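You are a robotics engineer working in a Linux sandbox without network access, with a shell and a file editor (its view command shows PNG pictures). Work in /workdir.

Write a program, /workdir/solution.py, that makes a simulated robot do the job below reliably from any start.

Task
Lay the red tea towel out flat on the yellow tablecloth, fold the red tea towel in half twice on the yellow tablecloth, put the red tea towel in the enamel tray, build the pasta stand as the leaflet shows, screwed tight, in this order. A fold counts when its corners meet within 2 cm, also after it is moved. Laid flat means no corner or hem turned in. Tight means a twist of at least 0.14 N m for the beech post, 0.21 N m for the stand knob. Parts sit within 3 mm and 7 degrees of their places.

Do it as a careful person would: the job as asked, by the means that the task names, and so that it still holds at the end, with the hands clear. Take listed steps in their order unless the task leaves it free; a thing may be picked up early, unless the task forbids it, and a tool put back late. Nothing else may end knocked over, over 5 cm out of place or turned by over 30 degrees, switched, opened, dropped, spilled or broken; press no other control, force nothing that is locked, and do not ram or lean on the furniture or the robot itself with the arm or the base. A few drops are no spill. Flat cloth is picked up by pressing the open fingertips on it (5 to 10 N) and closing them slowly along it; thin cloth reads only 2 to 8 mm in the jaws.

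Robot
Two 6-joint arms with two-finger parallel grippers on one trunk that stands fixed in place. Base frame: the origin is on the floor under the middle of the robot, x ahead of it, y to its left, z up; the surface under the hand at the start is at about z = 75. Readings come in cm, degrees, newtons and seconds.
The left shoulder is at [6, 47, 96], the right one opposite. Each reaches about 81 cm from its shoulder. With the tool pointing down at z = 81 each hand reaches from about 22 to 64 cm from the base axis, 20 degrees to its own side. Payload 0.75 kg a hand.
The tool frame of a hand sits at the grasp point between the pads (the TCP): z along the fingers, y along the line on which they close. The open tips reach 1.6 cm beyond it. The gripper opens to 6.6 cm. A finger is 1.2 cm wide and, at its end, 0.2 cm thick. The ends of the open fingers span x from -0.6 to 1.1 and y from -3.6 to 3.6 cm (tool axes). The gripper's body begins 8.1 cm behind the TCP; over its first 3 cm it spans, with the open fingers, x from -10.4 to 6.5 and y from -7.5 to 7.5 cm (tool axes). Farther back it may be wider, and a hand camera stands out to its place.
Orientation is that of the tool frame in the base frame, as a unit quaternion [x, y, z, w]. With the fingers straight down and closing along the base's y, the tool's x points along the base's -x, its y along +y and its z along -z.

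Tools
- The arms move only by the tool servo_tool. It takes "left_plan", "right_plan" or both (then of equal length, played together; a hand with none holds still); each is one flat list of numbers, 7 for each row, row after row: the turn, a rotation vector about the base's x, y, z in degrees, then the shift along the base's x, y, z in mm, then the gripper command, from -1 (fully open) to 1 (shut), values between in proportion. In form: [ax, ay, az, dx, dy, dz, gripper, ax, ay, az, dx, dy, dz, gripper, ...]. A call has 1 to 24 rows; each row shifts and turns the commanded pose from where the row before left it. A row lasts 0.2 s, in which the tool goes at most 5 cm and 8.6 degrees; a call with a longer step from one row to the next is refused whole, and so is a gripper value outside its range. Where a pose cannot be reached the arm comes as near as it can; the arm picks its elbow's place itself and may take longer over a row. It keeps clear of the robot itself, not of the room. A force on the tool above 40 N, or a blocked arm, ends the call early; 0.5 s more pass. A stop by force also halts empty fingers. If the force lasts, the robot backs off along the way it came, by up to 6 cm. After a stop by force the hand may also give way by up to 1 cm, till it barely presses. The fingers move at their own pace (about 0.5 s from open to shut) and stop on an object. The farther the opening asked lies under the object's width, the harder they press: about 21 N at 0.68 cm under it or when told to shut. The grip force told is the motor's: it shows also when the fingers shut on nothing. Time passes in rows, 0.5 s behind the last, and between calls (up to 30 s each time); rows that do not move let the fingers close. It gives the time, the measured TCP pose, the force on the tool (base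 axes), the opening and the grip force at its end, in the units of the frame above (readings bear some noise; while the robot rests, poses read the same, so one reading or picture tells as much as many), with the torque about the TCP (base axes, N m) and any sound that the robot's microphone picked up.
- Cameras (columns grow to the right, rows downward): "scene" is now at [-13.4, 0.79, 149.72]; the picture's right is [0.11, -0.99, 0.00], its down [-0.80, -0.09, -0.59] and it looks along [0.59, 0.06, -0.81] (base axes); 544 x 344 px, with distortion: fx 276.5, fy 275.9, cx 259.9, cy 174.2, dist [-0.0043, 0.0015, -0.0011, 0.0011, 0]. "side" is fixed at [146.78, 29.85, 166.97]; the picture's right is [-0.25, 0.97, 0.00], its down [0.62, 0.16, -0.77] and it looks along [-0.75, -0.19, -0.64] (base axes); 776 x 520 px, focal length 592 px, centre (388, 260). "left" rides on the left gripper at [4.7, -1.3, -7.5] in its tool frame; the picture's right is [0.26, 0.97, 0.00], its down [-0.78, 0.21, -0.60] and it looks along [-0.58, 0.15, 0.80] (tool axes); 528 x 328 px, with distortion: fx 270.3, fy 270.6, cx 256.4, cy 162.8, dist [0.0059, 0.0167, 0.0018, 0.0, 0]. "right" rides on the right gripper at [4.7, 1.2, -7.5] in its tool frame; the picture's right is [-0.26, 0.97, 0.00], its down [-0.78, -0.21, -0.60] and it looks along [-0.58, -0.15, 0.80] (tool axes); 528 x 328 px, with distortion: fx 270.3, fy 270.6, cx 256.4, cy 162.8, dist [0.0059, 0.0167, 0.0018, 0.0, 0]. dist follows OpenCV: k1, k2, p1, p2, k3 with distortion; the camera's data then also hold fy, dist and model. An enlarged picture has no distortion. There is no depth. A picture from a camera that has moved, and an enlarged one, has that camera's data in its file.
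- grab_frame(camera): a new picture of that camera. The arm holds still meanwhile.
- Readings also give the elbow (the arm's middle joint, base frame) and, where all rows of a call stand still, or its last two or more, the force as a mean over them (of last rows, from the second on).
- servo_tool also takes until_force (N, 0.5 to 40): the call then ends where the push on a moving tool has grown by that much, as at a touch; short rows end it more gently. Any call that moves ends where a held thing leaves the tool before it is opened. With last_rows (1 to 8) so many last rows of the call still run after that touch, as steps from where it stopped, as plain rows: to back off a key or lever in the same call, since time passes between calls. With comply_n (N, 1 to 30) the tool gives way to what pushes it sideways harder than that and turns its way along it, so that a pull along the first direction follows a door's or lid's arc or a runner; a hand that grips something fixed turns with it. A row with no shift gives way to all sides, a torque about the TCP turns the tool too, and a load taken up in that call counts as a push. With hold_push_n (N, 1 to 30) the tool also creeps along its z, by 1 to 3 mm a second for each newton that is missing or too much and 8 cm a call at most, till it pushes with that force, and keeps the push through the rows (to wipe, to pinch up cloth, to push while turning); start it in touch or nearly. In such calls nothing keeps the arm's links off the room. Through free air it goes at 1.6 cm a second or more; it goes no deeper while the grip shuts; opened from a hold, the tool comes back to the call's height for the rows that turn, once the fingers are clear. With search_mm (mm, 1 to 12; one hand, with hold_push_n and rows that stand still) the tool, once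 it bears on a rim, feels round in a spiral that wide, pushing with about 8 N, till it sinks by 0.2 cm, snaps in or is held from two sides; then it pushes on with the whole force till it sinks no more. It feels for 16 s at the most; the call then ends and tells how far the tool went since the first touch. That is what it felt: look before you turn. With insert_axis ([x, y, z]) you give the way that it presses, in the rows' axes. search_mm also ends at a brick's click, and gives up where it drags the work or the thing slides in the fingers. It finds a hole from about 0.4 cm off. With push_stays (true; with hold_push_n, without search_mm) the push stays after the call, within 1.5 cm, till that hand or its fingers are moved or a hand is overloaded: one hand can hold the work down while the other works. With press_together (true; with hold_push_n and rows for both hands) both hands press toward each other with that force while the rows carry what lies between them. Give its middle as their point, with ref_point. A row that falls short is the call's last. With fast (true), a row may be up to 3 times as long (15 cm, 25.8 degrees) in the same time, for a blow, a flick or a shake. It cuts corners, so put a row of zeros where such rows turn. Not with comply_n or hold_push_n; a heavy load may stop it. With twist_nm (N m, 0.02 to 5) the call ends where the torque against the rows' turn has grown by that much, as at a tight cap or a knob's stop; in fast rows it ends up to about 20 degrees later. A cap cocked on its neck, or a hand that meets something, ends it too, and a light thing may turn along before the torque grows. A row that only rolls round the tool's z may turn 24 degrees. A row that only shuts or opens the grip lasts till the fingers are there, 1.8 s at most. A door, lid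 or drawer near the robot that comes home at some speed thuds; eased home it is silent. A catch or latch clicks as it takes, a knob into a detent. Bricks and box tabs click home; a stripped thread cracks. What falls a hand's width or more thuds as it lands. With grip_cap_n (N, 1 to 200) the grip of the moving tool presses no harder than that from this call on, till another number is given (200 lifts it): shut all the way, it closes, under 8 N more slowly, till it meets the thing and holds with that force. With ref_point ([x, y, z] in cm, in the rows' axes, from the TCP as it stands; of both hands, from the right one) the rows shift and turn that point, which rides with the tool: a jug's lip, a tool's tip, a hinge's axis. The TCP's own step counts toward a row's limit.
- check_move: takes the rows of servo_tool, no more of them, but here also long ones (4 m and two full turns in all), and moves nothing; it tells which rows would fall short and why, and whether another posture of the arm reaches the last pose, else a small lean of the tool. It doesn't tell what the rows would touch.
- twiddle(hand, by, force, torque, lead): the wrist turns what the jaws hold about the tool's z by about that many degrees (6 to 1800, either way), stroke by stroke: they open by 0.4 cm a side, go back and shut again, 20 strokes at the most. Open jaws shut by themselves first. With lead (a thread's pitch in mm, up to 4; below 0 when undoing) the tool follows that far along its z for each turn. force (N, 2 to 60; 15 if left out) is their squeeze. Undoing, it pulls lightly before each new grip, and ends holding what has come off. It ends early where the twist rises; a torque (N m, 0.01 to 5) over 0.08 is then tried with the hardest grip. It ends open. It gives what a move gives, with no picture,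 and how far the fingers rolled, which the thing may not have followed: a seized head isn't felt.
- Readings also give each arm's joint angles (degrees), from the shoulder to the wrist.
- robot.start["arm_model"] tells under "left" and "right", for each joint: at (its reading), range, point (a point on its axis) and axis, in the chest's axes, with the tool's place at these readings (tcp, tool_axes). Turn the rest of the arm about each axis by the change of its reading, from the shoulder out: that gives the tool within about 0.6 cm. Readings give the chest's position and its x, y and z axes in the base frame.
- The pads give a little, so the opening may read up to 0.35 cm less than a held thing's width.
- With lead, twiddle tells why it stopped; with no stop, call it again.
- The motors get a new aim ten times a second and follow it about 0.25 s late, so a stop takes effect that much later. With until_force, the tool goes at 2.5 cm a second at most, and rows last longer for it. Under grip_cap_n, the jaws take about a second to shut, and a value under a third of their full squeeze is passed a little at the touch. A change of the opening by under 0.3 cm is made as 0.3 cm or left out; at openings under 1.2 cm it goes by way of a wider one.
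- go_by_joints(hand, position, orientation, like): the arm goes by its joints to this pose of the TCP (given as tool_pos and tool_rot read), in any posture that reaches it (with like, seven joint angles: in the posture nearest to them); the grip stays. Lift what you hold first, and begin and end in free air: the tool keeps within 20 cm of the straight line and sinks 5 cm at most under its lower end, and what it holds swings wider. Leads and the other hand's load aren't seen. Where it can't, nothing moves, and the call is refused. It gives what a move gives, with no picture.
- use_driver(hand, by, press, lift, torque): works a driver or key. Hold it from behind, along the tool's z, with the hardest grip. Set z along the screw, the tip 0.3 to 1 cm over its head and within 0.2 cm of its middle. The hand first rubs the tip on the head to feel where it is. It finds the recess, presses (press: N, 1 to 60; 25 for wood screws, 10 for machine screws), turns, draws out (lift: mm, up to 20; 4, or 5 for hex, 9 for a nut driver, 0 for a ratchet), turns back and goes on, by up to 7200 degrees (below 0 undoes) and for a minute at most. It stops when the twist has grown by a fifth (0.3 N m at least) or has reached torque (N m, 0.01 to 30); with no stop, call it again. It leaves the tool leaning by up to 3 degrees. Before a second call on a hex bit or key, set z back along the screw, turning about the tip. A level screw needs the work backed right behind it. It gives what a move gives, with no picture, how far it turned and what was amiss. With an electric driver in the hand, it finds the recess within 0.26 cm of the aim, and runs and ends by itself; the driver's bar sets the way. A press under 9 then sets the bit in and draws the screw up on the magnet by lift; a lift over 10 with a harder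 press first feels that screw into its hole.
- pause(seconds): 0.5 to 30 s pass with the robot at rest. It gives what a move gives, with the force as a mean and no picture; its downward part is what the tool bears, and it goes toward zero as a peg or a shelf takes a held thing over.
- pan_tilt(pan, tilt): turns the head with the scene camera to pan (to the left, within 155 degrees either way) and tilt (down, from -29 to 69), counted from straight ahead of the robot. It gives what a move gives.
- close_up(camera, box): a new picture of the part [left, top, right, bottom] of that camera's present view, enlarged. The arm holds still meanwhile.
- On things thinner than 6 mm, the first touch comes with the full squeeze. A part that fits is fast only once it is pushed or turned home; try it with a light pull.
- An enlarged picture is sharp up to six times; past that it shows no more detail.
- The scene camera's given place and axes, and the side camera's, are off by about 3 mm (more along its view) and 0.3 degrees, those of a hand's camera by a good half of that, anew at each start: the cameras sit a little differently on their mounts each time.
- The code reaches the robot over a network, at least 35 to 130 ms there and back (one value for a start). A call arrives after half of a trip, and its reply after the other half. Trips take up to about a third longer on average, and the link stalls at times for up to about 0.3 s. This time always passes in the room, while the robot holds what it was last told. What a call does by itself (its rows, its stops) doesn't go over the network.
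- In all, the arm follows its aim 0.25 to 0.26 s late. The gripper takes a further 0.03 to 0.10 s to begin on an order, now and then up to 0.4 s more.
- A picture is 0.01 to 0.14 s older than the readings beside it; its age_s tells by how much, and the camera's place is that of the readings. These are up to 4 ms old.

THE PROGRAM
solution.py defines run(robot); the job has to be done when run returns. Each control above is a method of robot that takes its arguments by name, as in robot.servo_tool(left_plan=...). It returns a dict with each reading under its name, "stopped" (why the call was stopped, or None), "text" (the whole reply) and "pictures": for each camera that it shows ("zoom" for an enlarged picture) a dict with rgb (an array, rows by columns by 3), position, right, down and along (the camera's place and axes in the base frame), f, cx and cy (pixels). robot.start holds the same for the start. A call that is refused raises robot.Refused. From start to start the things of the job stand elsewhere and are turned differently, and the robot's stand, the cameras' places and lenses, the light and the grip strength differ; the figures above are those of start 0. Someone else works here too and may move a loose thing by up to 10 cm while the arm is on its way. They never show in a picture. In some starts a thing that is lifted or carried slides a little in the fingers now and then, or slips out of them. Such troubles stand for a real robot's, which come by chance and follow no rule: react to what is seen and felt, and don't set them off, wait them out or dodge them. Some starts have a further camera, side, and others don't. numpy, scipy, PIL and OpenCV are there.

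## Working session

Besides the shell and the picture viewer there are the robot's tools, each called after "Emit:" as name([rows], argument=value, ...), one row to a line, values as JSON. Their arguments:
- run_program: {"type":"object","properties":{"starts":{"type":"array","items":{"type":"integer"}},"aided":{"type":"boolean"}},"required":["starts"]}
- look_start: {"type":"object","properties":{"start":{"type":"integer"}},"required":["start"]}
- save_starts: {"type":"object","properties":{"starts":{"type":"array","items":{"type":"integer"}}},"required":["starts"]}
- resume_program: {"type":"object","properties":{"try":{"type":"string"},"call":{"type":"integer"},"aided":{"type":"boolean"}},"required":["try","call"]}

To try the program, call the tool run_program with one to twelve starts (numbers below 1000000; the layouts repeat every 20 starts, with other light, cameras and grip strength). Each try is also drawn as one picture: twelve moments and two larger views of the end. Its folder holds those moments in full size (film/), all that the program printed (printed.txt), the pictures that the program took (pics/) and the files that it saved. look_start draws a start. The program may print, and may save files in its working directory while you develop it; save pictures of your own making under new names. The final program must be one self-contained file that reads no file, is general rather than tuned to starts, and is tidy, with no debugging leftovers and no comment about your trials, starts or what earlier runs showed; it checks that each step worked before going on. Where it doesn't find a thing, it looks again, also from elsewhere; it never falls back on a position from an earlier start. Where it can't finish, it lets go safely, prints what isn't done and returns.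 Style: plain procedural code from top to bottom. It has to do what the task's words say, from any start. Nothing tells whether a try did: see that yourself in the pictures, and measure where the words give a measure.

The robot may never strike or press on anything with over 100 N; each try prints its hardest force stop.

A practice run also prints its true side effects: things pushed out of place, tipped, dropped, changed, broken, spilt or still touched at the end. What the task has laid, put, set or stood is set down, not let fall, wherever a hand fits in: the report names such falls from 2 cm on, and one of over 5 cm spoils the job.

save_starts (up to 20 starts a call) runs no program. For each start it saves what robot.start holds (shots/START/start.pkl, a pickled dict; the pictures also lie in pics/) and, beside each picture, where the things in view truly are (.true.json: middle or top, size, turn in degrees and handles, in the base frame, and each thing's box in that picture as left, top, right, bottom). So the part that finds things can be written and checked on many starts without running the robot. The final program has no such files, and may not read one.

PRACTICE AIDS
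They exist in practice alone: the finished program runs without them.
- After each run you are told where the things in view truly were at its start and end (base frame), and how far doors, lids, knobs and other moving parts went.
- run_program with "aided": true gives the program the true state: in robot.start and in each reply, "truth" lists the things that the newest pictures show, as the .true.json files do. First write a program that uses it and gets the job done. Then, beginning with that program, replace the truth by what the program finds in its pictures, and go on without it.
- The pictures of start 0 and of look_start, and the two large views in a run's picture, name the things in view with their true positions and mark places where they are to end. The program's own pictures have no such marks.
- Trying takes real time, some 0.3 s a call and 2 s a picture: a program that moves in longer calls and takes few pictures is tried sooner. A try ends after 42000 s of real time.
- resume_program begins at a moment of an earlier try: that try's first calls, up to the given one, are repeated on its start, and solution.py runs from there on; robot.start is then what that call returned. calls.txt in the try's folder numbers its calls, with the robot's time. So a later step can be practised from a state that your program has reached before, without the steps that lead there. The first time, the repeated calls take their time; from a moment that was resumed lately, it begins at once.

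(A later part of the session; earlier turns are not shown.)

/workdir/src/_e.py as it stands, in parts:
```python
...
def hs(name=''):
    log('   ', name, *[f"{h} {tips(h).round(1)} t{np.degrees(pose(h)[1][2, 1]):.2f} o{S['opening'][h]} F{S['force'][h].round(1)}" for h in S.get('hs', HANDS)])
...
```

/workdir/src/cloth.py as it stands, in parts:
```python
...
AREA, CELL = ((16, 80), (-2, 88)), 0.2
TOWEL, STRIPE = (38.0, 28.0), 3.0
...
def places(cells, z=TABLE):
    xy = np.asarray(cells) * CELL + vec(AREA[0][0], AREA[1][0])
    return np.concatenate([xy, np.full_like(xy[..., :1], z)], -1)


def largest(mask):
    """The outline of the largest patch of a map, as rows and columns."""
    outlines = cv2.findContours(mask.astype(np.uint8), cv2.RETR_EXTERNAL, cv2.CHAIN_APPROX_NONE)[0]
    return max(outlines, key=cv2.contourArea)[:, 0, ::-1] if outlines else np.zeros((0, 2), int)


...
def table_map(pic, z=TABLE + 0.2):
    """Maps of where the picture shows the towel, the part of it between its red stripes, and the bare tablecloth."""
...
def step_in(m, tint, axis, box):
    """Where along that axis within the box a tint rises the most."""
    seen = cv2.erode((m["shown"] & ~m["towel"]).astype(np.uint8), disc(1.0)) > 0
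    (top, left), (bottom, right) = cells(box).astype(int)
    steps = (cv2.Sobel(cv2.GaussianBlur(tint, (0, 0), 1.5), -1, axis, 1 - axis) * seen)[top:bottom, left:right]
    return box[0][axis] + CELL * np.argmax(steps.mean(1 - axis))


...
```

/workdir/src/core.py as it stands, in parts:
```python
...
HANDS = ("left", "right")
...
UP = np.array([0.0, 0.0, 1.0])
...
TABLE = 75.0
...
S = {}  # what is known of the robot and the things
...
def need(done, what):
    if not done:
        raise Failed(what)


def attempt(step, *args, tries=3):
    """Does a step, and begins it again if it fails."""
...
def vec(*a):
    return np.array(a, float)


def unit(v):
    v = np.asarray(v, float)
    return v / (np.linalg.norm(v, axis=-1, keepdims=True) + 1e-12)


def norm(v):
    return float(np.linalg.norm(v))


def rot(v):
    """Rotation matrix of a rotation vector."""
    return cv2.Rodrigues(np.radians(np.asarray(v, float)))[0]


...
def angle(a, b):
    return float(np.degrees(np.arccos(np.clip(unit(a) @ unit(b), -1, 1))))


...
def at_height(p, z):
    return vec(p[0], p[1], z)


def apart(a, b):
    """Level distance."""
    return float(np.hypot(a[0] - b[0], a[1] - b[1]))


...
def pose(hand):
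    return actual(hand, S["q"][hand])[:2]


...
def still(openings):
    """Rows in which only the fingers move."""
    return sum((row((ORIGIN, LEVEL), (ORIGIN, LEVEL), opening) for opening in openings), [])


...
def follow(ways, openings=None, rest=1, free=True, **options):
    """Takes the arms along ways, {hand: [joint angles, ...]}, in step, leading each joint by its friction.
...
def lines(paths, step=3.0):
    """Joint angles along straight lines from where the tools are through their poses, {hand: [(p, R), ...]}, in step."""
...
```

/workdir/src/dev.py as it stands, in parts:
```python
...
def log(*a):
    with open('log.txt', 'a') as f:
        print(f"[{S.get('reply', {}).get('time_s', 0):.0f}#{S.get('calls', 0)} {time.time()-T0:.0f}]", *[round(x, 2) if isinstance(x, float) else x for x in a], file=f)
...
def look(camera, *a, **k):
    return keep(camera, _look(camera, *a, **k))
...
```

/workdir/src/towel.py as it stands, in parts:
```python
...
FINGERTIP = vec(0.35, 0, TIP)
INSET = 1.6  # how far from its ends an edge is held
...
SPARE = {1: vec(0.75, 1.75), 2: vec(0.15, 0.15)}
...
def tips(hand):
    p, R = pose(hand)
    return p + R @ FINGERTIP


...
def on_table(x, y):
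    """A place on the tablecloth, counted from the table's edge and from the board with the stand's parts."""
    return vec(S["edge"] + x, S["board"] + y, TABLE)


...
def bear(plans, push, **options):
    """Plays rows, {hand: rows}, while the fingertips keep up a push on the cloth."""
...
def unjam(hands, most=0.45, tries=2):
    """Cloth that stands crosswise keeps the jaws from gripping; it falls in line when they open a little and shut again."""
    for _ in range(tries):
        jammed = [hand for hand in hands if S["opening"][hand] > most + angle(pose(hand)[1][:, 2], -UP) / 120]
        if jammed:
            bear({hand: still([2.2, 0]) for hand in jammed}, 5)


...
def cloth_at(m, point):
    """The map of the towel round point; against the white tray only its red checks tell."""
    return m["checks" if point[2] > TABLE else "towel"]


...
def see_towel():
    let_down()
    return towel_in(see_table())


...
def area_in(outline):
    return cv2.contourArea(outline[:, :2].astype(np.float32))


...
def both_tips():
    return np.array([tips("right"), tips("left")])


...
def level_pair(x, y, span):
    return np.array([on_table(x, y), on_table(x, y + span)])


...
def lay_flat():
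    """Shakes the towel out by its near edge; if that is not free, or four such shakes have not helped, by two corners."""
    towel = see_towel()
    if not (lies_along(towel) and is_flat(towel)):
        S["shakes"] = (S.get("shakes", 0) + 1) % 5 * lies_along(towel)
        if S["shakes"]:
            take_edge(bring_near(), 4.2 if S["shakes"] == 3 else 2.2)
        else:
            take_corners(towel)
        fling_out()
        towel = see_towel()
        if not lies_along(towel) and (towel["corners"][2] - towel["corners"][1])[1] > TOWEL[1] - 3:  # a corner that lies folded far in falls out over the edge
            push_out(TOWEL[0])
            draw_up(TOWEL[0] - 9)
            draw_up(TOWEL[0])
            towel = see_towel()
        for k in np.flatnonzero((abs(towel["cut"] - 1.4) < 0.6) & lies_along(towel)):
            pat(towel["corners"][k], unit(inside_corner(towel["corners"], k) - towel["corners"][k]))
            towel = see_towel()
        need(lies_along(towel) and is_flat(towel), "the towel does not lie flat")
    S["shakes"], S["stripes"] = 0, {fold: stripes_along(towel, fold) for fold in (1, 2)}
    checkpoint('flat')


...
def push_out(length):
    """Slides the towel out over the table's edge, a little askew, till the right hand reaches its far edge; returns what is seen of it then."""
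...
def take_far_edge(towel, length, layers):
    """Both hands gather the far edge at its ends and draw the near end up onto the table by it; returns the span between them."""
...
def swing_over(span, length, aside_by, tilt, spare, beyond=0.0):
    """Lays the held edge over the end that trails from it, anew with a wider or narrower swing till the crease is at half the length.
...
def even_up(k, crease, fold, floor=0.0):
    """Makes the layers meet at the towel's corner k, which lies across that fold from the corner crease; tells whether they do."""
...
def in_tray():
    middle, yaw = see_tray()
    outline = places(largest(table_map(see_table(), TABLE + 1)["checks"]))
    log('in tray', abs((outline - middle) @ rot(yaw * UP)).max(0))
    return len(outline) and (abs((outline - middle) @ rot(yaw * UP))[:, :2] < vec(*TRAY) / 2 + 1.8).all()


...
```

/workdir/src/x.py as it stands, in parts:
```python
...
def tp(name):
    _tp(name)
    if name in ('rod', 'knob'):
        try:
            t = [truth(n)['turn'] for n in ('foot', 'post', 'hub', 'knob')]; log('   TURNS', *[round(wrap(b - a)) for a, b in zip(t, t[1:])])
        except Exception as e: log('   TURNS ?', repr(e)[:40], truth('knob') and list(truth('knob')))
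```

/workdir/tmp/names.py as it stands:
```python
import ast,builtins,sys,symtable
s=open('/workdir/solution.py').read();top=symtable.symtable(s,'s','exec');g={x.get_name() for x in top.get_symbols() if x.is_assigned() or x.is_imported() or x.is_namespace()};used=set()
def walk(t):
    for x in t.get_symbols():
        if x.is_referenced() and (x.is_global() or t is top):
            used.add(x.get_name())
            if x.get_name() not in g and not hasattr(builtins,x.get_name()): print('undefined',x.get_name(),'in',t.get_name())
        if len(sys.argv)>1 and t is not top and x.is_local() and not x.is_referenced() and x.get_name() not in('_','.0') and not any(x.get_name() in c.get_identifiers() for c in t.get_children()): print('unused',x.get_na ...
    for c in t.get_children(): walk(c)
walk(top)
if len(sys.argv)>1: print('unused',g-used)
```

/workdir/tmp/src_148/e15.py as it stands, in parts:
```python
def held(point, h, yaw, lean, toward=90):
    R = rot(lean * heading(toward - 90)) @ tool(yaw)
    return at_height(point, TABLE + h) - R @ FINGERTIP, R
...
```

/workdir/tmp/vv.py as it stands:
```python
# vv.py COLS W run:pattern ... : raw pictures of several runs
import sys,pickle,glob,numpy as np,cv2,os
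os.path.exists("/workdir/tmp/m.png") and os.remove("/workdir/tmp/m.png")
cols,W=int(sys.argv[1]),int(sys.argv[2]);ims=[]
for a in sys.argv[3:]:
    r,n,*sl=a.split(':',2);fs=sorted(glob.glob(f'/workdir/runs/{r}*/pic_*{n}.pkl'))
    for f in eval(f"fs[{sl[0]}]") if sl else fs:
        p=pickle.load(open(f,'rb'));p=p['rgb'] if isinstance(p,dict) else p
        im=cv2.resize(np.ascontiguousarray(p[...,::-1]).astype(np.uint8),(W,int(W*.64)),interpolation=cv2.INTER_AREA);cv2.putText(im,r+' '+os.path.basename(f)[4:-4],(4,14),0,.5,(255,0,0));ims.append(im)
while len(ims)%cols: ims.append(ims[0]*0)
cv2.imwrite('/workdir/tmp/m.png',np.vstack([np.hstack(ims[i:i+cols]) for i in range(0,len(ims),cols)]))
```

```bash
cd /workdir; for d in runs/15[5-7]_* runs/160_*; do a=$(grep -E 'ERR (IN|PASS)' $d/log.txt | sed -E 's/.*ERR [A-Z]+ //; s/:[0-9.]+\(/(/g' | head -2 | tr '\n' '|'); b=$(grep -E 'ERR (PATTED|CLAMPED)' $d/log.txt | grep -B1 CLAMPED | head -2 | sed -E 's/.*ERR [A-Z]+ (W[0-9.]+).*/\1/' | tr '\n' ' '); grep -q 'ERR IN W[0-2]\.' $d/log.txt && echo "${d: -3} $b $a"; done
```

```text
201 W2.2 W2.9  W2.4 01(-0.3,0.5,-0.2) 03(-1.2,-1.0,-0.5) 02(0.6,0.5,-0.2)|W2.5 01(0.5,0.4,-0.2) 03(-1.2,1.3,-0.5) 02(0.5,-0.5,-0.2)|
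202 W1.1 W1.1  W1.3 01(-0.1,0.3,-0.2) 03(-0.9,0.1,-0.5) 02(0.3,0.6,-0.2)|W1.4 01(0.4,0.2,-0.2) 03(0.2,1.0,-0.5) 02(0.8,-0.2,-0.2)|
203 W1.8 W2.1  W2.1 01(-0.4,0.6,0.4) 03(-0.4,-1.5,0.6) 02(-0.3,0.2,-0.1)|W2.0 01(0.7,0.2,0.0) 03(-1.3,0.3,0.3) 02(0.4,0.1,-0.3)|
206 W2.9 W3.4  W2.4 01(-0.8,-0.3,-0.2) 03(-0.7,-0.4,-2.3) 02(-0.6,1.2,-1.9)|W2.5 01(-0.6,0.5,-0.2) 03(-1.5,-0.1,-0.3) 02(0.4,0.3,-1.8)|
240 W1.9 W4.6  W2.3 01(-0.6,0.5,-0.3) 12(1.4,1.7,0.4) 02(0.8,2.2,0.1)|W4.4 01(1.3,0.1,-0.3) 12(3.1,-0.4,0.1) 02(4.4,-0.3,-0.2)|
246 W2.2 W2.2  W2.4 01(-0.3,0.5,-0.3) 03(-0.3,0.6,-1.5) 02(1.4,1.8,-0.6)|W2.2 01(0.5,0.4,-0.2) 03(0.4,0.2,-1.1) 02(1.9,-1.0,-0.5)|
247 W1.7 W1.7  W2.3 01(0.0,0.4,-0.1) 03(-0.7,0.5,-0.3) 02(0.1,1.8,-1.4)|W2.1 01(0.5,0.0,-0.2) 03(0.3,0.8,-0.4) 02(2.1,-0.2,-0.3)|
249 W1.7 W1.3  W1.3 01(-0.1,0.3,0.0) 03(-0.7,-0.1,-0.6) 02(0.1,0.7,-1.1)|W1.4 01(0.4,0.1,0.0) 03(0.0,0.6,-0.5) 02(0.6,-0.6,-0.1)|
251 W2.1 W1.5  W1.9 01(-0.4,0.1,-0.2) 03(-0.6,0.0,-1.8) 02(0.6,1.0,-1.3)|W2.2 01(0.1,0.5,-0.2) 03(-0.6,-0.1,-1.1) 02(1.4,-0.3,-0.3)|
261 W1.6 W3.3  W1.8 01(-0.3,0.5,-0.2) 03(-0.2,0.6,-1.1) 02(0.7,1.5,-0.6)|W1.8 01(0.6,0.3,-0.2) 03(0.5,0.2,-1.0) 02(1.7,-0.6,-0.2)|
262 W2.0 W1.8  W1.8 01(-0.1,0.7,-0.1) 03(-1.0,0.2,-0.3) 02(0.2,1.5,-0.2)|W1.7 01(0.6,0.1,-0.1) 03(0.0,0.9,-0.3) 02(1.4,-0.1,-0.2)|
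264 W2.3 W4.0  W2.6 01(0.4,0.3,-0.2) 03(1.6,1.6,-0.6) 02(2.1,1.5,-0.2)|W2.5 01(0.4,-0.3,-0.2) 03(1.5,-1.2,-0.5) 02(1.6,-1.9,-0.2)|
274 W1.3 W1.5  W1.8 01(0.2,0.4,-0.1) 03(-1.0,-0.3,-0.9) 02(0.3,0.9,-0.6)|W2.2 01(0.5,0.0,-0.2) 03(-1.4,0.2,-1.2) 02(-0.1,0.0,-2.2)|
276 W1.9 W2.1  W1.6 01(-0.2,0.0,-0.2) 03(-0.1,0.1,-1.1) 02(1.0,1.0,-0.7)|W1.7 01(0.0,0.2,-0.2) 03(0.1,0.0,-1.0) 02(1.2,-1.0,-0.6)|
277 W2.1 W1.2  W2.4 01(0.0,0.4,-0.1) 03(-1.3,-1.2,-1.3) 02(0.0,-0.2,-0.3)|W2.0 01(0.4,0.0,-0.2) 03(-1.3,0.7,-1.1) 02(-0.2,0.1,-0.4)|
279 W2.1 W1.7  W2.0 01(-0.1,0.5,0.0) 03(-1.2,-0.7,-0.9) 02(0.3,0.5,-0.2)|W2.0 01(0.5,0.2,-0.1) 03(-1.0,0.9,-0.9) 02(0.5,-0.2,-0.3)|
284 W1.5 W1.9  W1.8 01(0.1,-0.2,-0.2) 03(-0.3,0.0,-1.3) 02(0.9,0.7,-1.4)|W2.5 01(0.0,0.0,-0.2) 03(0.4,0.5,-0.9) 02(2.2,0.1,-1.1)|
287 W2.1 W1.5  W1.9 01(-0.2,0.5,-0.1) 03(-0.9,0.2,-0.6) 02(0.6,1.3,-0.1)|W1.9 01(0.5,0.2,-0.2) 03(0.2,0.9,-0.4) 02(1.3,-0.6,-0.1)|
288 W2.1 W1.8  W1.6 01(-0.2,-0.1,-0.3) 03(-0.7,-0.9,-0.9) 02(0.1,0.0,-1.6)|W3.0 01(-0.4,-0.1,-0.2) 03(-2.6,-0.5,-1.4) 02(-1.0,-0.2,-2.1)|
```

```bash
cd /workdir; cat > /tmp/e1.py <<'E'
import sys; sys.path.append('tmp'); from ed import F
with F('towel') as f:
    f.rep('vec(0.75, 1.75)', 'vec(0.3, 1.15)')
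    f.rep('''def closing_along(''', '''def step_aside(hand, inward):
    """While a hem stays crosswise in the jaws, the hand tips its inner finger off the cloth and takes hold nearer the other hand; returns by how much."""
    by, steps = 1.2 * unit(at_height(both_tips().mean(0) - tips(hand), 0)), 0
    while S["opening"][hand] > 0.97 and steps < 3:
        (p, R), steps = pose(hand), steps + 1
        tipped = rot(14 * np.cross(inward, UP)) @ R
        lifted = tips(hand) - tipped @ FINGERTIP + 0.25 * UP
        bear({hand: still([2.2])}, 3, push_stays=True)
        follow(lines({hand: [(lifted, tipped), (lifted + by, tipped), (p + by, R)]}, 0.6), {hand: 2.2}, hold_push_n=3, insert_axis=[0, 0, -1], push_stays=True)
        bear({hand: still([2.2, 0])}, 5)
        S["grip"][hand] = 0
        log('STEPPED', hand, S["opening"][hand])
    return 0.7 * steps


def closing_along(''')
    f.rep('''    unjam(HANDS)
    hs('pinched')
''', '''    unjam(HANDS)
    step_aside("right", u)
    hs('pinched')
''')
    f.rep('''by it; returns the span between them."""''', '''by it.

    Returns the span between the hands, and how far from the towel's side the left one holds it.
    """''')
    f.rep('''    if layers == 1:
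        unjam(HANDS)
    else:
        unjam(["left"], 0.95, 5)
''', '''    unjam(*((HANDS,) if layers == 1 else (["left"], 0.95, 1)))
    span, moved = min(apart(*pair), (tips("left") - tips("right")) @ v + 0.3), 0
    if layers == 2:
        moved = step_aside("left", inward)
''')
    f.rep('''    span = min(apart(*pair), (tips("left") - tips("right")) @ v + 0.3)
    pair = level_pair(0, INSET + 1.2, span)
''', '''    pair = level_pair(0, INSET + 1.2, span - moved)
''')
    f.rep('''    return span

''', '''    return span - moved, 2 * INSET + moved

''')
    f.rep('def swing_over(span, length, aside_by, tilt', 'def swing_over(span, inset, length, tilt')
    f.rep('2 * INSET + aside_by + vec(span, 0)', 'inset + vec(span, 0)')
    f.rep('''    swing_over(take_far_edge(push_out(length), length, 1) - 0.4, length, 0.3, -20, SPARE[1])''', '''    span, inset = take_far_edge(push_out(length), length, 1)
    swing_over(span - 0.4, inset + 0.3, length, -20, SPARE[1])''')
    f.rep('swing_over(take_far_edge(push_out(length), length, 2), length, 0.0, 9,', 'swing_over(*take_far_edge(push_out(length), length, 2), length, 9,')
    f.rep('''side = S.setdefault("side", step_in(m, m["tints"][1], 1, (on_table(3, 55), (S["edge"] + 18, AREA[1][1] - 1, TABLE))))''',
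          '''side = S.setdefault("side", step_in(m, np.float32(~m["bare"]), 1, (on_table(3, 55), (S["edge"] + 18, AREA[1][1] - 1, TABLE))) + 0.3)''')
    f.rep('''    start, end = at_height(middle + 13.5 * back, held[2]), middle - 7.2 * back + (0.8 + angle(R[:, 2], -UP) / 20) * UP
    R = rot(min(yaw - turned - 2, 42) * UP) @ R
''', '''    R = rot(min(yaw - turned - 2, 42) * UP) @ rot(max(angle(R[:, 2], -UP) - 40, 0) * unit(np.cross(UP, R[:, 2]))) @ R
    start, end = at_height(middle + 13.5 * back, held[2]), middle - 7.2 * back + (0.8 + angle(R[:, 2], -UP) / 20) * UP
''')
    f.rep('''    need(attempt(even_up, 2, 1, 2, 0.4) and in_tray(), "the corners do not meet in the tray")''', '''    need(in_tray(), "the towel has not stayed in the tray")''')
    f.rep('def even_up(k, crease, fold, floor=0.0):', 'def even_up(k, crease, fold):')
    f.rep('see_towel()["corners"] + floor * UP', 'see_towel()["corners"]')
    f.rep(' and not floor:', ':')
    f.rep('short < 0.9 + 2 * floor', 'short < 0.9')
    f.rep('short < 1.3 + 2 * floor +', 'short < 1.3 +')
    f.rep('''def cloth_at(m, point):
    """The map of the towel round point; against the white tray only its red checks tell."""
    return m["checks" if point[2] > TABLE else "towel"]


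''', '')
    f.rep('cloth_at(table_map(look(hand), point[2] + 0.2), point)', 'table_map(look(hand))["towel"]')
    f.rep('places(largest(cloth_at(m, corner)), corner[2])', 'places(largest(m["towel"]))')
    f.rep('yaw), corner[2] + 0.3)', 'yaw), TABLE + 0.3)')
    f.rep('''    if area_in(towel["outline"]) < 0.35 * np.prod(TOWEL):
''', '''    S["by top"] = area_in(towel["outline"]) < 0.35 * np.prod(TOWEL) and not S.get("by top")
    if S["by top"]:
''')
E
python3 /tmp/e1.py; python3 -c "
import numpy as np
from scipy.spatial.transform import Rotation as R
z=np.array([.8,0,-.6]);a=np.cross([0,0,1],z);print(R.from_rotvec(np.radians(10)*a/np.linalg.norm(a)).apply(z))"
```

```text
[ 0.6836573   0.         -0.72980319]
```

```bash
cd /workdir; for d in runs/153_*; do echo -n "${d: -3}: "; awk '/PASS (ok|failed)/{n++} n==1' $d/log.txt | grep -E 'ROPE|AGAIN|flat\?|checkpoint (flat|fold1|fold2|in)|PASS|spread| hang [0-9]' | sed -E 's/^\[[^]]*\] *//; s/ROPE ([0-9.]*).*/R\1/; s/flat\? \[([^]]*)\] \[([^]]*)\] (.*)/FLAT?\3/; s/spread.*/s/; s/^hang.*/hang/; s/AGAIN (the towel|a hand) /!/; s/ERR.*//' | tr '\n' ' ' | sed -E 's/(s )+/s /g; s/does not lie flat/notflat/g' | cut -c1-330; echo; done
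```

```text
180: PASS ok  !did not get hold of the towel AGAIN an arm was stopped on its way !did not get hold of the towel !did not get hold of the towel AGAIN an arm was stopped on its way R22.86 R21.75 R29.54 !did not get hold of the towel R35.7 R35.62 

181: PASS ok  R22.62 R29.24 R37.74 R40.37 R39.74 s hang flat? [ 1.89 -0.57  0.42  1.12] 0.86 0.93 checkpoint flatb checkpoint fold1b checkpoint fold2b AGAIN the left arm does not reach [49.0, 67.0, 79.0] !is not folded evenly 

182: PASS ok  R38.37 R39.52 !slipped from a hand !did not get hold of the towel !did not get hold of the towel !did not get hold of the towel R31.97 R35.06 R40.87 R39.49 s hang !notflat !did not get hold of the towel R29.55 R29.6 R30.52 R36.0 R37.07 s hang flat? [1.83 0.95 3.24 0.97] 0.9 0.91 

183: PASS failed the corners do not meet in the tray  R20.81 !did not get hold of the towel R34.64 R37.07 R34.23 R36.05 R37.88 s hang flat? [1.24 0.75 1.22 1.05] 1.26 0.92 !notflat flat? [1.21 0.72 1.22 1.21] 1.3 0.92 s hang flat? [1.07 0.22 0.49 0.77] 1.77 0.93 !notflat flat? [1.09 0.21 0.52 0.83] 1.75 0.93 s hang flat? [1.21 0.75 0

184: PASS failed the towel notflat flat? [ 1.27 -1.16  1.54  0.58] 2.47 0.95 s hang flat? [ 0.85 -1.15  1.95  1.46] 2.26 0.94 !notflat flat? [ 0.85 -1.11  1.9   1.44] 2.26 0.94 s hang flat? [ 0.33 -2.3   1.98  0.77] 1.35 0.94 !notflat flat? [ 0.38 -2.22  2.    0.71] 1.29 0.95 !did not get hold of the towel flat? [ 0.5  -2.21  4.59  2

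185: PASS ok  !did not get hold of the towel AGAIN an arm was stopped on its way R36.24 R39.64 R38.39 !did not get hold of the towel R35.11 R35.07 s hang !notflat R20.93 R34.66 R40.96 !did not get hold of the towel R28.65 R36.25 R38.08 R36.4 R37.98 R35.72 AGAIN no corner of the towel came free flat? [ 5.69 17.48  1.81 11.43] 9.0 0.4 

186: PASS failed the towel is not in the tray  R35.2 R34.49 R35.98 R35.78 R36.73 AGAIN an arm was stopped on its way R30.56 !did not get hold of the towel R28.43 R33.19 R35.66 R39.41 R39.03 AGAIN an arm was stopped on its way !did not get hold of the towel !did not get hold of the towel R31.48 R37.28 R40.79 R39.83 R40.47 s !slipped f

188: PASS ok  R36.83 R36.51 R36.79 R39.83 !did not get hold of the towel R30.31 R35.08 R36.59 R34.16 R35.01 R36.15 s hang flat? [5.06 0.05 7.19 5.13] 9.0 0.76 !notflat flat? [5.21 0.11 6.98 5.14] 9.0 0.76 s hang flat? [1.33 0.3  1.26 1.46] 1.57 0.93 !notflat flat? [1.57 0.32 1.31 1.43] 1.46 0.93 s hang flat? [1.32 0.17 1.47 1.6 ] 1.4

189: PASS ok  R22.62 R21.35 R28.02 R34.65 R40.43 !did not get hold of the towel AGAIN an arm was stopped on its way R34.01 R39.03 R39.56 !did not get hold of the towel AGAIN an arm was stopped on its way !did not get hold of the towel AGAIN an arm was stopped on its way R21.84 

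192: PASS failed the towel is not in the tray  R23.72 R26.01 R35.19 R34.94 R37.34 R37.85 s hang flat? [ 0.69 -0.25  1.29  0.64] 0.78 0.93 checkpoint flatb checkpoint fold1b !does not lie evenly !does not lie evenly 

193: PASS ok  AGAIN the tray did not come along R19.23 R24.02 R36.08 R39.52 R38.92 s hang !notflat R24.27 !did not get hold of the towel R34.5 R34.65 R40.07 R40.66 s hang !notflat R33.46 R35.91 R39.29 R38.56 !did not get hold of the towel R27.32 R31.79 R29.19 !did not get hold of the towel !has been moved R31.32 R32.18 

197: PASS ok  R33.44 R36.87 R36.07 !slipped from a hand R30.65 R34.57 R34.71 R34.77 R33.38 R40.16 AGAIN no corner of the towel came free R26.11 R36.91 R36.72 s hang flat? [0.83 1.8  4.83 3.23] 0.93 0.89 !notflat flat? [0.82 1.79 4.38 3.36] 1.33 0.89 s hang flat? [1.06 1.18 1.1  0.75] 0.69 0.94 checkpoint flatb checkpoint fold1b 
```

```bash
cd /workdir; python3 tmp/names.py | grep undefined | grep -v 'in top'; grep -n '^def ' src/stand.py | sed 's/def //' | tr '\n' ' '; echo; grep -h TURNS runs/160_start28[0-4]/log.txt | sed 's/.*TURNS//' | tr '\n' ';'; echo; awk '/checkpoint towel/{f=1} f' runs/160_start291/log.txt | cut -c1-170 | head -40
```

```text
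9:lookalikes(pic): 16:forget(name): 21:find(name): 41:spot(hand, name): 65:take(hand, name, grasp, opening, within=0.1, height=11): 90:holds(hand): 96:held_pose(hand): 101:holding_at(hand, p, R): 106:release(hand, by=1.6): 113:set_down(hand, p, R): 129:lay_down(p, R, length): 139:outward(hand, p): 143:leaning(hand, point, R, toward, spare=2.0, grip_point=ORIGIN): 152:fit_held(hand, pics, loose, swings=(0,)): 169:see_held(hand, cameras, loose, swings): 175:line_up(hand, p, axis, within=0.06): 183:roll(hand, by, step=23.5, **options): 192:wind_to(hand, joint): 208:foot(): 212:stand_yaw(): 216:place_stand(p, yaw): 220:fit_stand(pic, height, covers=(), turns=(0,), reach=0.8): 233:need_stand(seen): 241:spot_stand(height): 252:gauge(hand, cameras, point, margin, loose): 266:socket(hole): 272:hanging(hole): 277:note_rods(): 284:turn_by_rods(pic): 297:see_rods(turned=False): 327:building_site(): 337:move_foot(): 356:fetch_post(): 390:pass_on(name, height, opening): 406:fetch(name): 424:put_on(name): 459:seated(name): 470:mount(name): 485:regrip(name, height, joint): 501:screw(name, height, push): 521:turn_stand(by, back): 533:present(hole): 551:rod_tip(mouth, inward): 558:aim_rod(tip, axis, **options): 564:feed_rod(mouth, inward): 581:rod_grasp(p, R, lean=SLANT, back=3.5): 587:take_rod(name): 602:fetch_rod(hole): 620:push_rod_home(hole, out): 631:insert_rod(hole): 660:build_stand(): 681:insert_rods(): 
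 ? KeyError('turn') ['name', 'centre', 'size', 'yaw', 'tilt', 'foot_top_z']; ? KeyError('turn') ['name', 'centre', 'size', 'yaw', 'tilt', 'foot_top_z']; ? KeyError('turn') ['name', 'centre', 'size', 'yaw', 'tilt', 'foot_top_z']; ? KeyError('turn') ['name', 'centre', 'size', 'yaw', 'tilt', 'foot_top_z']; ? KeyError('turn') ['name', 'centre', 'size', 'yaw', 'tilt', 'foot_top_z']; ? KeyError('turn') ['name', 'centre', 'size', 'yaw', 'tilt', 'foot_top_z']; ? KeyError('turn') ['name', 'centre', 'size', 'yaw', 'tilt', 'foot_top_z']; ? KeyError('turn') ['name', 'centre', 'size', 'yaw', 'tilt', 'foot_top_z']; ? KeyError('turn') ['name', 'centre', 'size', 'yaw', 'tilt', 'foot_top_z']; ? KeyError('turn') ['name', 'centre', 'size', 'yaw', 'tilt', 'foot_top_z']; ? KeyError('turn') ['name', 'centre', 'size', 'yaw', 'tilt', 'foot_top_z']; ? KeyError('turn') ['name', 'centre', 'size', 'yaw', 'tilt', 'foot_top_z']; ? KeyError('turn') ['name', 'centre', 'size', 'yaw', 'tilt', 'foot_top_z']; ? KeyError('turn') ['name', 'centre', 'size', 'yaw', 'tilt', 'foot_top_z']; ? KeyError('turn') ['name', 'centre', 'size', 'yaw', 'tilt', 'foot_top_z']; ? KeyError('turn') ['name', 'centre', 'size', 'yaw', 'tilt', 'foot_top_z']; ? KeyError('turn') ['name', 'centre', 'size', 'yaw', 'tilt', 'foot_top_z']; ? KeyError('turn') ['name', 'centre', 'size', 'yaw', 'tilt', 'foot_top_z']; ? KeyError('turn') ['name', 'centre', 'size', 'yaw', 'tilt', 'foot_top_z']; ? KeyError('turn') ['name', 'centre', 'size', 'yaw', 'tilt', 'foot_top_z']; ? KeyError('turn') ['name', 'centre', 'size', 'yaw', 'tilt', 'foot_top_z']; ? KeyError('turn') ['name', 'centre', 'size', 'yaw', 'tilt', 'foot_top_z']; ? KeyError('turn') ['name', 'centre', 'size', 'yaw', 'tilt', 'foot_top_z']; ? KeyError('turn') ['name', 'centre', 'size', 'yaw',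 'tilt', 'foot_top_z']; ? KeyError('turn') ['name', 'centre', 'size', 'yaw', 'tilt', 'foot_top_z']; ? KeyError('turn') ['name', 'centre', 'size', 'yaw', 'tilt', 'foot_top_z']; ? KeyError('turn') ['name', 'centre', 'size', 'yaw', 'tilt', 'foot_top_z']; ? KeyError('turn') ['name', 'centre', 'size', 'yaw', 'tilt', 'foot_top_z']; ? KeyError('turn') ['name', 'centre', 'size', 'yaw', 'tilt', 'foot_top_z']; ? KeyError('turn') ['name', 'centre', 'size', 'yaw', 'tilt', 'foot_top_z']; ? KeyError('turn') ['name', 'centre', 'size', 'yaw', 'tilt', 'foot_top_z']; ? KeyError('turn') ['name', 'centre', 'size', 'yaw', 'tilt', 'foot_top_z']; ? KeyError('turn') ['name', 'centre', 'size', 'yaw', 'tilt', 'foot_top_z']; ? KeyError('turn') ['name', 'centre', 'size', 'yaw', 'tilt', 'foot_top_z']; ? KeyError('turn') ['name', 'centre', 'size', 'yaw', 'tilt', 'foot_top_z']; ? KeyError('turn') ['name', 'centre', 'size', 'yaw', 'tilt', 'foot_top_z']; ? KeyError('turn') ['name', 'centre', 'size', 'yaw', 'tilt', 'foot_top_z']; ? KeyError('turn') ['name', 'centre', 'size', 'yaw', 'tilt', 'foot_top_z']; ? KeyError('turn') ['name', 'centre', 'size', 'yaw', 'tilt', 'foot_top_z']; ? KeyError('turn') ['name', 'centre', 'size', 'yaw', 'tilt', 'foot_top_z']; ? KeyError('turn') ['name', 'centre', 'size', 'yaw', 'tilt', 'foot_top_z']; ? KeyError('turn') ['name', 'centre', 'size', 'yaw', 'tilt', 'foot_top_z']; ? KeyError('turn') ['name', 'centre', 'size', 'yaw', 'tilt', 'foot_top_z']; ? KeyError('turn') ['name', 'centre', 'size', 'yaw', 'tilt', 'foot_top_z']; ? KeyError('turn') ['name', 'centre', 'size', 'yaw', 'tilt', 'foot_top_z']; ? KeyError('turn') ['name', 'centre', 'size', 'yaw', 'tilt', 'foot_top_z']; ? KeyError('turn') ['name', 'centre', 'size', 'yaw', 'tilt', 'foot_top_z']; ? KeyError('turn') ['name', 'centre',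 'size', 'yaw', 'tilt', 'foot_top_z']; ? KeyError('turn') ['name', 'centre', 'size', 'yaw', 'tilt', 'foot_top_z']; ? KeyError('turn') ['name', 'centre', 'size', 'yaw', 'tilt', 'foot_top_z']; ? KeyError('turn') ['name', 'centre', 'size', 'yaw', 'tilt', 'foot_top_z']; ? KeyError('turn') ['name', 'centre', 'size', 'yaw', 'tilt', 'foot_top_z']; ? KeyError('turn') ['name', 'centre', 'size', 'yaw', 'tilt', 'foot_top_z']; ? KeyError('turn') ['name', 'centre', 'size', 'yaw', 'tilt', 'foot_top_z']; ? KeyError('turn') ['name', 'centre', 'size', 'yaw', 'tilt', 'foot_top_z']; ? KeyError('turn') ['name', 'centre', 'size', 'yaw', 'tilt', 'foot_top_z']; ? KeyError('turn') ['name', 'centre', 'size', 'yaw', 'tilt', 'foot_top_z']; ? KeyError('turn') ['name', 'centre', 'size', 'yaw', 'tilt', 'foot_top_z']; ? KeyError('turn') ['name', 'centre', 'size', 'yaw', 'tilt', 'foot_top_z']; ? KeyError('turn') ['name', 'centre', 'size', 'yaw', 'tilt', 'foot_top_z']; ? KeyError('turn') ['name', 'centre', 'size', 'yaw', 'tilt', 'foot_top_z']; ? KeyError('turn') ['name', 'centre', 'size', 'yaw', 'tilt', 'foot_top_z']; ? KeyError('turn') ['name', 'centre', 'size', 'yaw', 'tilt', 'foot_top_z']; ? KeyError('turn') ['name', 'centre', 'size', 'yaw', 'tilt', 'foot_top_z']; ? KeyError('turn') ['name', 'centre', 'size', 'yaw', 'tilt', 'foot_top_z']; ? KeyError('turn') ['name', 'centre', 'size', 'yaw', 'tilt', 'foot_top_z']; ? KeyError('turn') ['name', 'centre', 'size', 'yaw', 'tilt', 'foot_top_z'];
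[799#463 1797] checkpoint towel
[799#463 1797]    ERR END W3.3 01:3.3(-3.2,0.8,-0.4) 03:2.0(-1.4,1.3,-0.5) 02:2.9(-2.2,-0.5,-1.8)
[808#467 1805] spot foot [49.88  3.2  75.9 ] [-0.04 -0.03 -0.  ] [0. 0. 0.] 0.85
[812#470 1810] take foot [ 0.05 -0.02 -0.03] [-0.24 -0.02  0.05] [-6.55  5.85  1.44] 0.72
[816#471 1824]   stopped: servo_tool stopped in row 15 (left hand): the held thing left the tool; the commanded pose is now the measured one
[816#471 1824] AGAIN the foot has slipped
[831#522 1856] AGAIN the foot is not found
[844#571 1884] AGAIN the foot is not found
[856#616 1910] AGAIN the foot is not found
[868#663 1937] FAILED the foot is not found
[868#663 1937] checkpoint failed
```

```bash
cd /workdir; sed -i "s/truth(n)\['turn'\]/truth(n)['yaw']/" src/x.py; sed -n 1,138p src/stand.py; sed -n 208,356p src/stand.py
```

```text
# ---------------------------------------------------------------- handling the parts

WIDTH = dict(foot=0.8, post=2.2, hub=2 * FACE, washer=2.6, knob=3.0, rod=1.0)  # between the fingers
BOARD = 0.9  # the height of the board on which the kit is laid out


def lookalikes(pic):
    """The poses of lying rods that would look like the stand's post and the rods in its hub."""
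    spans = [foot() + np.outer((z, z + 8), UP) for z in (3, 8, 13) if S["built"]]
    spans += [socket(hole)[0] + np.outer((0, 12), hanging(hole)[:, 2]) for hole in S["filled"]]
    return [((a + b) / 2, lying(bearing(b - a))) for a, b in (on_level(pic, project(pic, span), TABLE + USUAL["rod"]) for span in spans)]


def forget(name):
    """Gives up a place at which a part has been expected in vain."""
    S["misled"].setdefault(kind_of(name), []).append(S["parts"].pop(name))


def find(name):
    """Searches the table for a part that is not where it was, from several head positions."""
    kind = kind_of(name)
    park(*(hand for hand in HANDS if not holds(hand) or S["held"][hand][0] != "stand"), height=TABLE + 31 * bool(S["built"]))
    for pan, tilt in ((None, None), (-15, 58), (25, 58), (0, 40)):
        if pan is not None:
            point_head(pan, tilt)
        others, pics = [pose for other, pose in S["parts"].items() if kind_of(other) == kind], table_views()
        false = lookalikes(pics[0]) * (kind == "rod") + S["misled"].get(kind, []) * (pan is None)
        found = search(pics, kind, 1, others + false) or search(pics, kind, 1, false)
        if found:
            break
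    if pan is not None:
        point_head(*HEAD)
    need(found, f"the {kind} is not found")
    S["parts"] = {other: pose for other, pose in S["parts"].items() if kind_of(other) != kind or not overlap(kind, pose, found[0])}
    S["parts"][name] = found[0]
    S["strays"].add(name)


def spot(hand, name):
    """Corrects the place of a part by a picture of the hand's camera, and tells whether it is there.

    Of a part that has strayed only the scene camera's line of sight is known: it may lie on the board or beside it.
    """
    kind, (p, R), eye = kind_of(name), S["parts"][name], S["lens"]["scene"]["eye"]
    pic, lowest = look(hand, extent(kind, p, R), 3), TABLE + WIDTH[kind] / 2 * (kind in LYING)
    levels = {p[2], lowest, lowest + BOARD} if name in S["strays"] else {p[2]}
    fits, covers = [], known_shapes(name)
    for off in (0.4 * np.sqrt(k) * heading(137.5 * k) for k in range(13)):
        for start in (eye + (p - eye) * (z - eye[2]) / (p[2] - eye[2]) for z in levels):
            for turn in (0, 15, -15) if kind == "hub" else (0,):
                seen, axes, share = refine([pic], kind, start + off, rot(turn * UP) @ R, 0.8 - 0.5 * bool(off.any()), covers=covers)
                share -= 0.15 * (kind == "rod" and not right_colour(pic, kind, seen, axes))  # its shadow has the same outline
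                fits.append((share - 0.15 * norm(seen - start), share, seen, axes))
        _, share, seen, axes = max(fits, key=lambda f: f[0])
        if share > CLEAR[kind] + 0.1:
            break
    log('spot', name, seen, seen - p, rotvec(axes @ R.T), share)
    S["parts"][name] = seen, axes
    S["strays"].discard(name)
    return share > 0.8 * CLEAR[kind]


def take(hand, name, grasp, opening, within=0.1, height=11):
    """Picks a part up; grasp gives the tool's pose for the part's."""
    if name not in S["parts"]:
        find(name)
    p, R = grasp(*S["parts"][name])
    back = unit(UP * (kind_of(name) == "rod") - 2 * R[:, 2])  # the rods lie so near the robot that the hand has to come more steeply
    travel({hand: (drawn_in(hand, p + 7 * back, R), R)}, TABLE + height, opening=OPEN)
    if not spot(hand, name):
        forget(name)
        raise Failed(f"the {kind_of(name)} is not where it was")
    at, turned = S["parts"].pop(name)
    p, R = grasp(at, turned)
    move(hand, p + 3 * back, R, opening=opening)
    settle(hand, p + 3 * back, R, 0.25, tries=2)
    if not move(hand, p, R, step=1.2)["stopped"]:
        settle(hand, p, R, within, tries=3)
        here, axes = pose(hand)
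        S["held"][hand] = name, R.T @ (at - p) + axes.T @ (p - here) * (1, 0, 1), R.T @ turned
        grip(hand, 0)
        log('take', name, axes.T @ (here - p), rotvec(axes @ R.T), S["force"][hand], S["opening"][hand])
    if not holds(hand):
        release(hand)
        raise Failed(f"the fingers miss the {kind_of(name)}")


def holds(hand):
    """Whether the fingers are as far apart as the part that they should hold."""
    name = S["held"].get(hand, [""])[0]
    return bool(name) and abs(S["opening"][hand] - WIDTH.get(kind_of(name), WIDTH["knob"]) + 0.15) < 0.35


def held_pose(hand):
    (p, R), (_, at, turned) = pose(hand), S["held"][hand]
    return p + R @ at, R @ turned


def holding_at(hand, p, R):
    """The tool pose that brings the held part to p, turned as the tool is at R."""
    return p - R @ S["held"][hand][1], R


def release(hand, by=1.6):
    """Opens the fingers and draws them back."""
    S["held"].pop(hand, None)
    grip(hand, min(max(S["opening"][hand] + by, 2.5), OPEN))
    shift(hand, -5 * pose(hand)[1][:, 2], step=1.5, rest=0)


def set_down(hand, p, R):
    """Lowers the held part till it stands at p, and lets go; returns how much higher it has come to rest."""
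    name, goal = S["held"][hand][0], holding_at(hand, p, R)[0]
    reach({hand: (goal + 0.9 * UP, R)}, 0.3, 1.5)
    for _ in range(6):
        before = pose(hand)[0][2]
        shift(hand, min(goal[2] - before, -0.3) * UP, step=0.5)
        log('  down', pose(hand)[0] - goal, S["force"][hand])
        if pose(hand)[0][2] < goal[2] + 0.06 or before - 0.08 < pose(hand)[0][2] < goal[2] + 0.35 + (S["force"][hand][2] > 16):
            break
    here, turned = held_pose(hand)
    S["parts"][name] = at_height(here, p[2]), turn_onto(turned[:, 2], UP) @ turned
    release(hand)
    return here[2] - p[2]


def lay_down(p, R, length):
    """The right hand lays its long part down, ending at that pose; an arc round the part's far end levels it however it hangs in the fingers."""
    name, way = S["held"]["right"][0], unit(at_height(-R[:, 0], 0))
    arc = [(p + length * (1 - heading(a)[0]) * way + (0.3 + length * heading(a)[1]) * UP, rot(-a / 4 * R[:, 1]) @ R) for a in range(80, -1, -20)]
    travel({"right": arc[0]})
    carry({"right": arc[1:]}, 1.5)
    release("right")
    find(name)


def foot():
    return S["parts"]["foot"][0]


def stand_yaw():
    return bearing(S["parts"]["foot"][1][:, 0])


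def place_stand(p, yaw):
    S["parts"]["foot"] = at_height(p, TABLE), rot(yaw * UP)


def fit_stand(pic, height, covers=(), turns=(0,), reach=0.8):
    """Where a picture shows the stand, judged at that height, its yaw, and the share of its outline found; the hub may have turned by one of turns."""
    (p, R), best = S["parts"]["foot"], None
    shapes = placed(shapes_of("foot"), -height * UP, LEVEL)
    for turn in turns:
        found = fit([pic], shapes, p + height * UP, rot(turn * UP) @ R, (0.6, 0.6, 0.2, 0.5, 0.5, 4), reach, covers)[:3]
        best = max(best or found, found, key=lambda f: f[2])
        if best[2] > 0.75:
            break
    log('   stand', pic.get('hand'), best[0] - height * UP - p, bearing(best[1][:, 0]), angle(best[1][:, 2], UP), best[2])
    return best[0] - height * UP, bearing(best[1][:, 0]), best[2]


def need_stand(seen):
    """If the stand is not seen at its place, looks for its foot round about, and has the step begin again."""
    if not seen:
        for p, _ in search([look("scene", foot(), 22)], "foot"):
            place_stand(on_level(S["lens"]["scene"], project(S["lens"]["scene"], p), TABLE), stand_yaw())
        raise Failed("the stand is not where it was")


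def spot_stand(height):
    """Corrects the place of the stand's top, which has that height, by the scene camera and then by the left hand's."""
    seen = False
    for camera, turns, reach in (("scene", (0, -9, 9, -18, 18), 1.8), ("left", (0,), 0.4)):
        p, yaw, share = fit_stand(look(camera, [foot() + 2 * UP, foot() + (height - 3) * UP], 7), height, (), turns, reach)
        if share > 0.5:
            place_stand(p, yaw)
            seen = True
    need_stand(seen)


def gauge(hand, cameras, point, margin, loose):
    """Corrects where the held part is believed to be, relative to the stand, by pictures that show both round point."""
    kind, pics = kind_of(S["held"][hand][0]), []
    for camera in cameras:
        pic = look(camera, point, margin)
        p, yaw, share = fit_stand(pic, point[2] - TABLE, placed(SHAPES[kind], *held_pose(hand)))
        if share > 0.45:
            place_stand(foot() if pics else p, yaw)
            pics.append(dict(pic, eye=pic["eye"] + foot() - p))
    swings = (0, 5, -5, 11, -11, 18, -18) if kind in LYING else (0,)
    need_stand(pics)
    need(holds(hand) and len(pics) > 1 and fit_held(hand, pics, loose, swings), f"the {kind} is not seen at the stand")


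def socket(hole):
    """The mouth of one of the hub's eight holes, and the way into it."""
    out = heading(stand_yaw() + 45 * hole)
    return foot() + HOLES * UP + FACE * out, -out


def hanging(hole):
    """The axes of a rod in its hole; its own axis points outward."""
    return lying(stand_yaw() + 45 * hole) @ rot((0, DROOP, 0))


def note_rods():
    """Lets the rods that are in the hub count as things that hide others."""
    p, R = S["parts"]["foot"]
    rods = [drum(socket(hole)[0], socket(hole)[0] + 13 * hanging(hole)[:, 2], 0.75, (0, 0), False) for hole in S["filled"]]
    S["built"] = [s for s in S["built"] if s["circles"] or s["lines"]] + placed(rods, -R.T @ p, R.T)


def turn_by_rods(pic):
    """Corrects how the stand is turned by where the picture shows the rods that are in its hub."""
    covers, yaws, shown = [s for s in placed(shapes_of("foot"), *S["parts"]["foot"]) if s["circles"] or s["lines"]], np.arange(0, 360, 1.5), []
    for yaw in yaws:
        ends = foot() + HOLES * UP + np.outer((FACE + 3, FACE + 12), (lying(yaw) @ rot((0, DROOP, 0)))[:, 2])
        _, pixels, normals = edges(pic, [drum(*ends, 0.5, (0, 0))], covers)
        aside = np.linspace(-0.7, 0.7, 15)[:, None] * pic["f"] / norm(ends[0] - pic["eye"])
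        shown.append(edge_strength(pic, pixels[:, None] + aside * normals[0], normals[:, None])[0].mean(0).max() if len(pixels) > 12 else 0.3)
    score = sum(np.roll(shown, -30 * hole) * (1 if hole in S["filled"] else -0.5) for hole in range(8))
    log('   by rods', stand_yaw(), yaws[np.argmax(score - abs(wrap(yaws - stand_yaw())) / 400)], score.max(), np.median(score))
    place_stand(foot(), yaws[np.argmax(score - abs(wrap(yaws - stand_yaw())) / 400)])


def see_rods(turned=False):
    """For each hole, how clearly the scene camera shows a rod in it, from -1 to 1, and how far that rod stands out beyond its place."""
    pic = look("scene", foot() + HOLES * UP, 17)
    p, yaw, share = fit_stand(pic, HOLES, reach=1.5, turns=(0, -9, 9, -18, 18))
    need_stand(share > 0.45)
    if turned and len(S["filled"]) > 2:
        place_stand(p, yaw)
        turn_by_rods(pic)
        p, yaw, _ = fit_stand(pic, HOLES, reach=0.5)
    place_stand(p, yaw)
    pic["eye"] = pic["eye"] + foot() - p
    covers = [s for s in placed(shapes_of("foot"), *S["parts"]["foot"]) if s["circles"] or s["lines"]]

    def shown(mouth, axis, low, high, rims=(0, 0)):
        _, pixels, normals = edges(pic, [drum(mouth + low * axis, mouth + high * axis, 0.5, rims)], covers, 2)
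        return edge_strength(pic, pixels[:, None], normals[:, None])[0].mean() if len(pixels) > 5 else 0.3

    clear, out, end = np.zeros(8), np.zeros(8), 2 * ROD - SOCKET + 0.15
    for hole in range(8):
        mouth, R = socket(hole)[0], hanging(hole)
        mouth, R, share, _ = fit([pic], stack((0.3, end - 0.5, 0.5, (0, 0))), mouth, R, (0.04, 0.04, 0, 1, 1, 0), 0.25, covers, R)
        clear[hole] = np.clip(4 * share - 2, -1, 1) * (share > 0)
        out[hole] = max(np.arange(-0.6, 1.7, 0.05), key=lambda d: shown(mouth, R[:, 2], end + d - 1, end + d - 0.15, (0, 1))
                        - shown(mouth, R[:, 2], end + d + 0.15, end + d + 1))
    log('   see_rods', clear, out)
    return clear, out


# ---------------------------------------------------------------- building the stand

def building_site():
    """A bare place on the tablecloth where the left hand can work straight down and the right hand reaches the hub."""
    bare = table_map(look("scene", box_corners((22, 66), (0, 45), (TABLE,))), TABLE)["bare"].astype(np.uint8)
    room = cv2.distanceTransform(cv2.morphologyEx(bare, cv2.MORPH_CLOSE, disc(0.6)), cv2.DIST_L2, 5) * CELL
    points = places(np.dstack(np.indices(room.shape)))
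    cost = np.linalg.norm(points - at_height(shoulder("left") + vec(36, -27, 0), TABLE), axis=-1) + 8 * np.maximum(8.7 - room, 0)
    need(cost.min() < 7, "there is no room to build where both hands reach")
    return points[np.unravel_index(np.argmin(cost), cost.shape)]


def move_foot():
    """Lifts the foot by its stud to the building site; the arm rises only as it draws the load nearer."""
    site = S["site"]
    take("left", "foot", lambda p, R: leaning("left", p + 2.35 * UP, tool(outward("left", p)), outward("left", p), 4.5, FINGERTIP), 3)
    (p, R), toward = pose("left"), unit(at_height(site - pose("left")[0], 0))
    turned = rot(wrap(outward("left", site) - outward("left", p)) * UP) @ R
    path = [(p + 2.3 * UP + 0.3 * toward, R), (p + 3.7 * UP + 3 * toward, R), holding_at("left", site + 4.2 * UP, turned)]
    need(carry({"left": path}, 1.3, 0.3), "the foot has slipped")
    hs('moved')
    if set_down("left", site, turned) > 0.25:
        S["site"] = site + 2.5 * heading(90)
        raise Failed("the foot rests on the board's edge")
    p, yaw, share = fit_stand(look("scene", extent("foot", foot(), LEVEL), 3), 2, reach=2)
    if share < 0.45 or apart(p, site) > 3:
        del S["parts"]["foot"]
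        raise Failed("the foot is not at its place")
    place_stand(p, 0)


def fetch_post():
```

```bash
cd /workdir; ls runs/160_start291 | grep -E 'pic_047[0-9]' | head -4; python3 tmp/vv.py 2 600 160_start291:047[3-6]_*:0:2
```

```text
pic_0473_scene.pkl
pic_0474_scene.pkl
pic_0475_scene.pkl
pic_0476_scene.pkl
```

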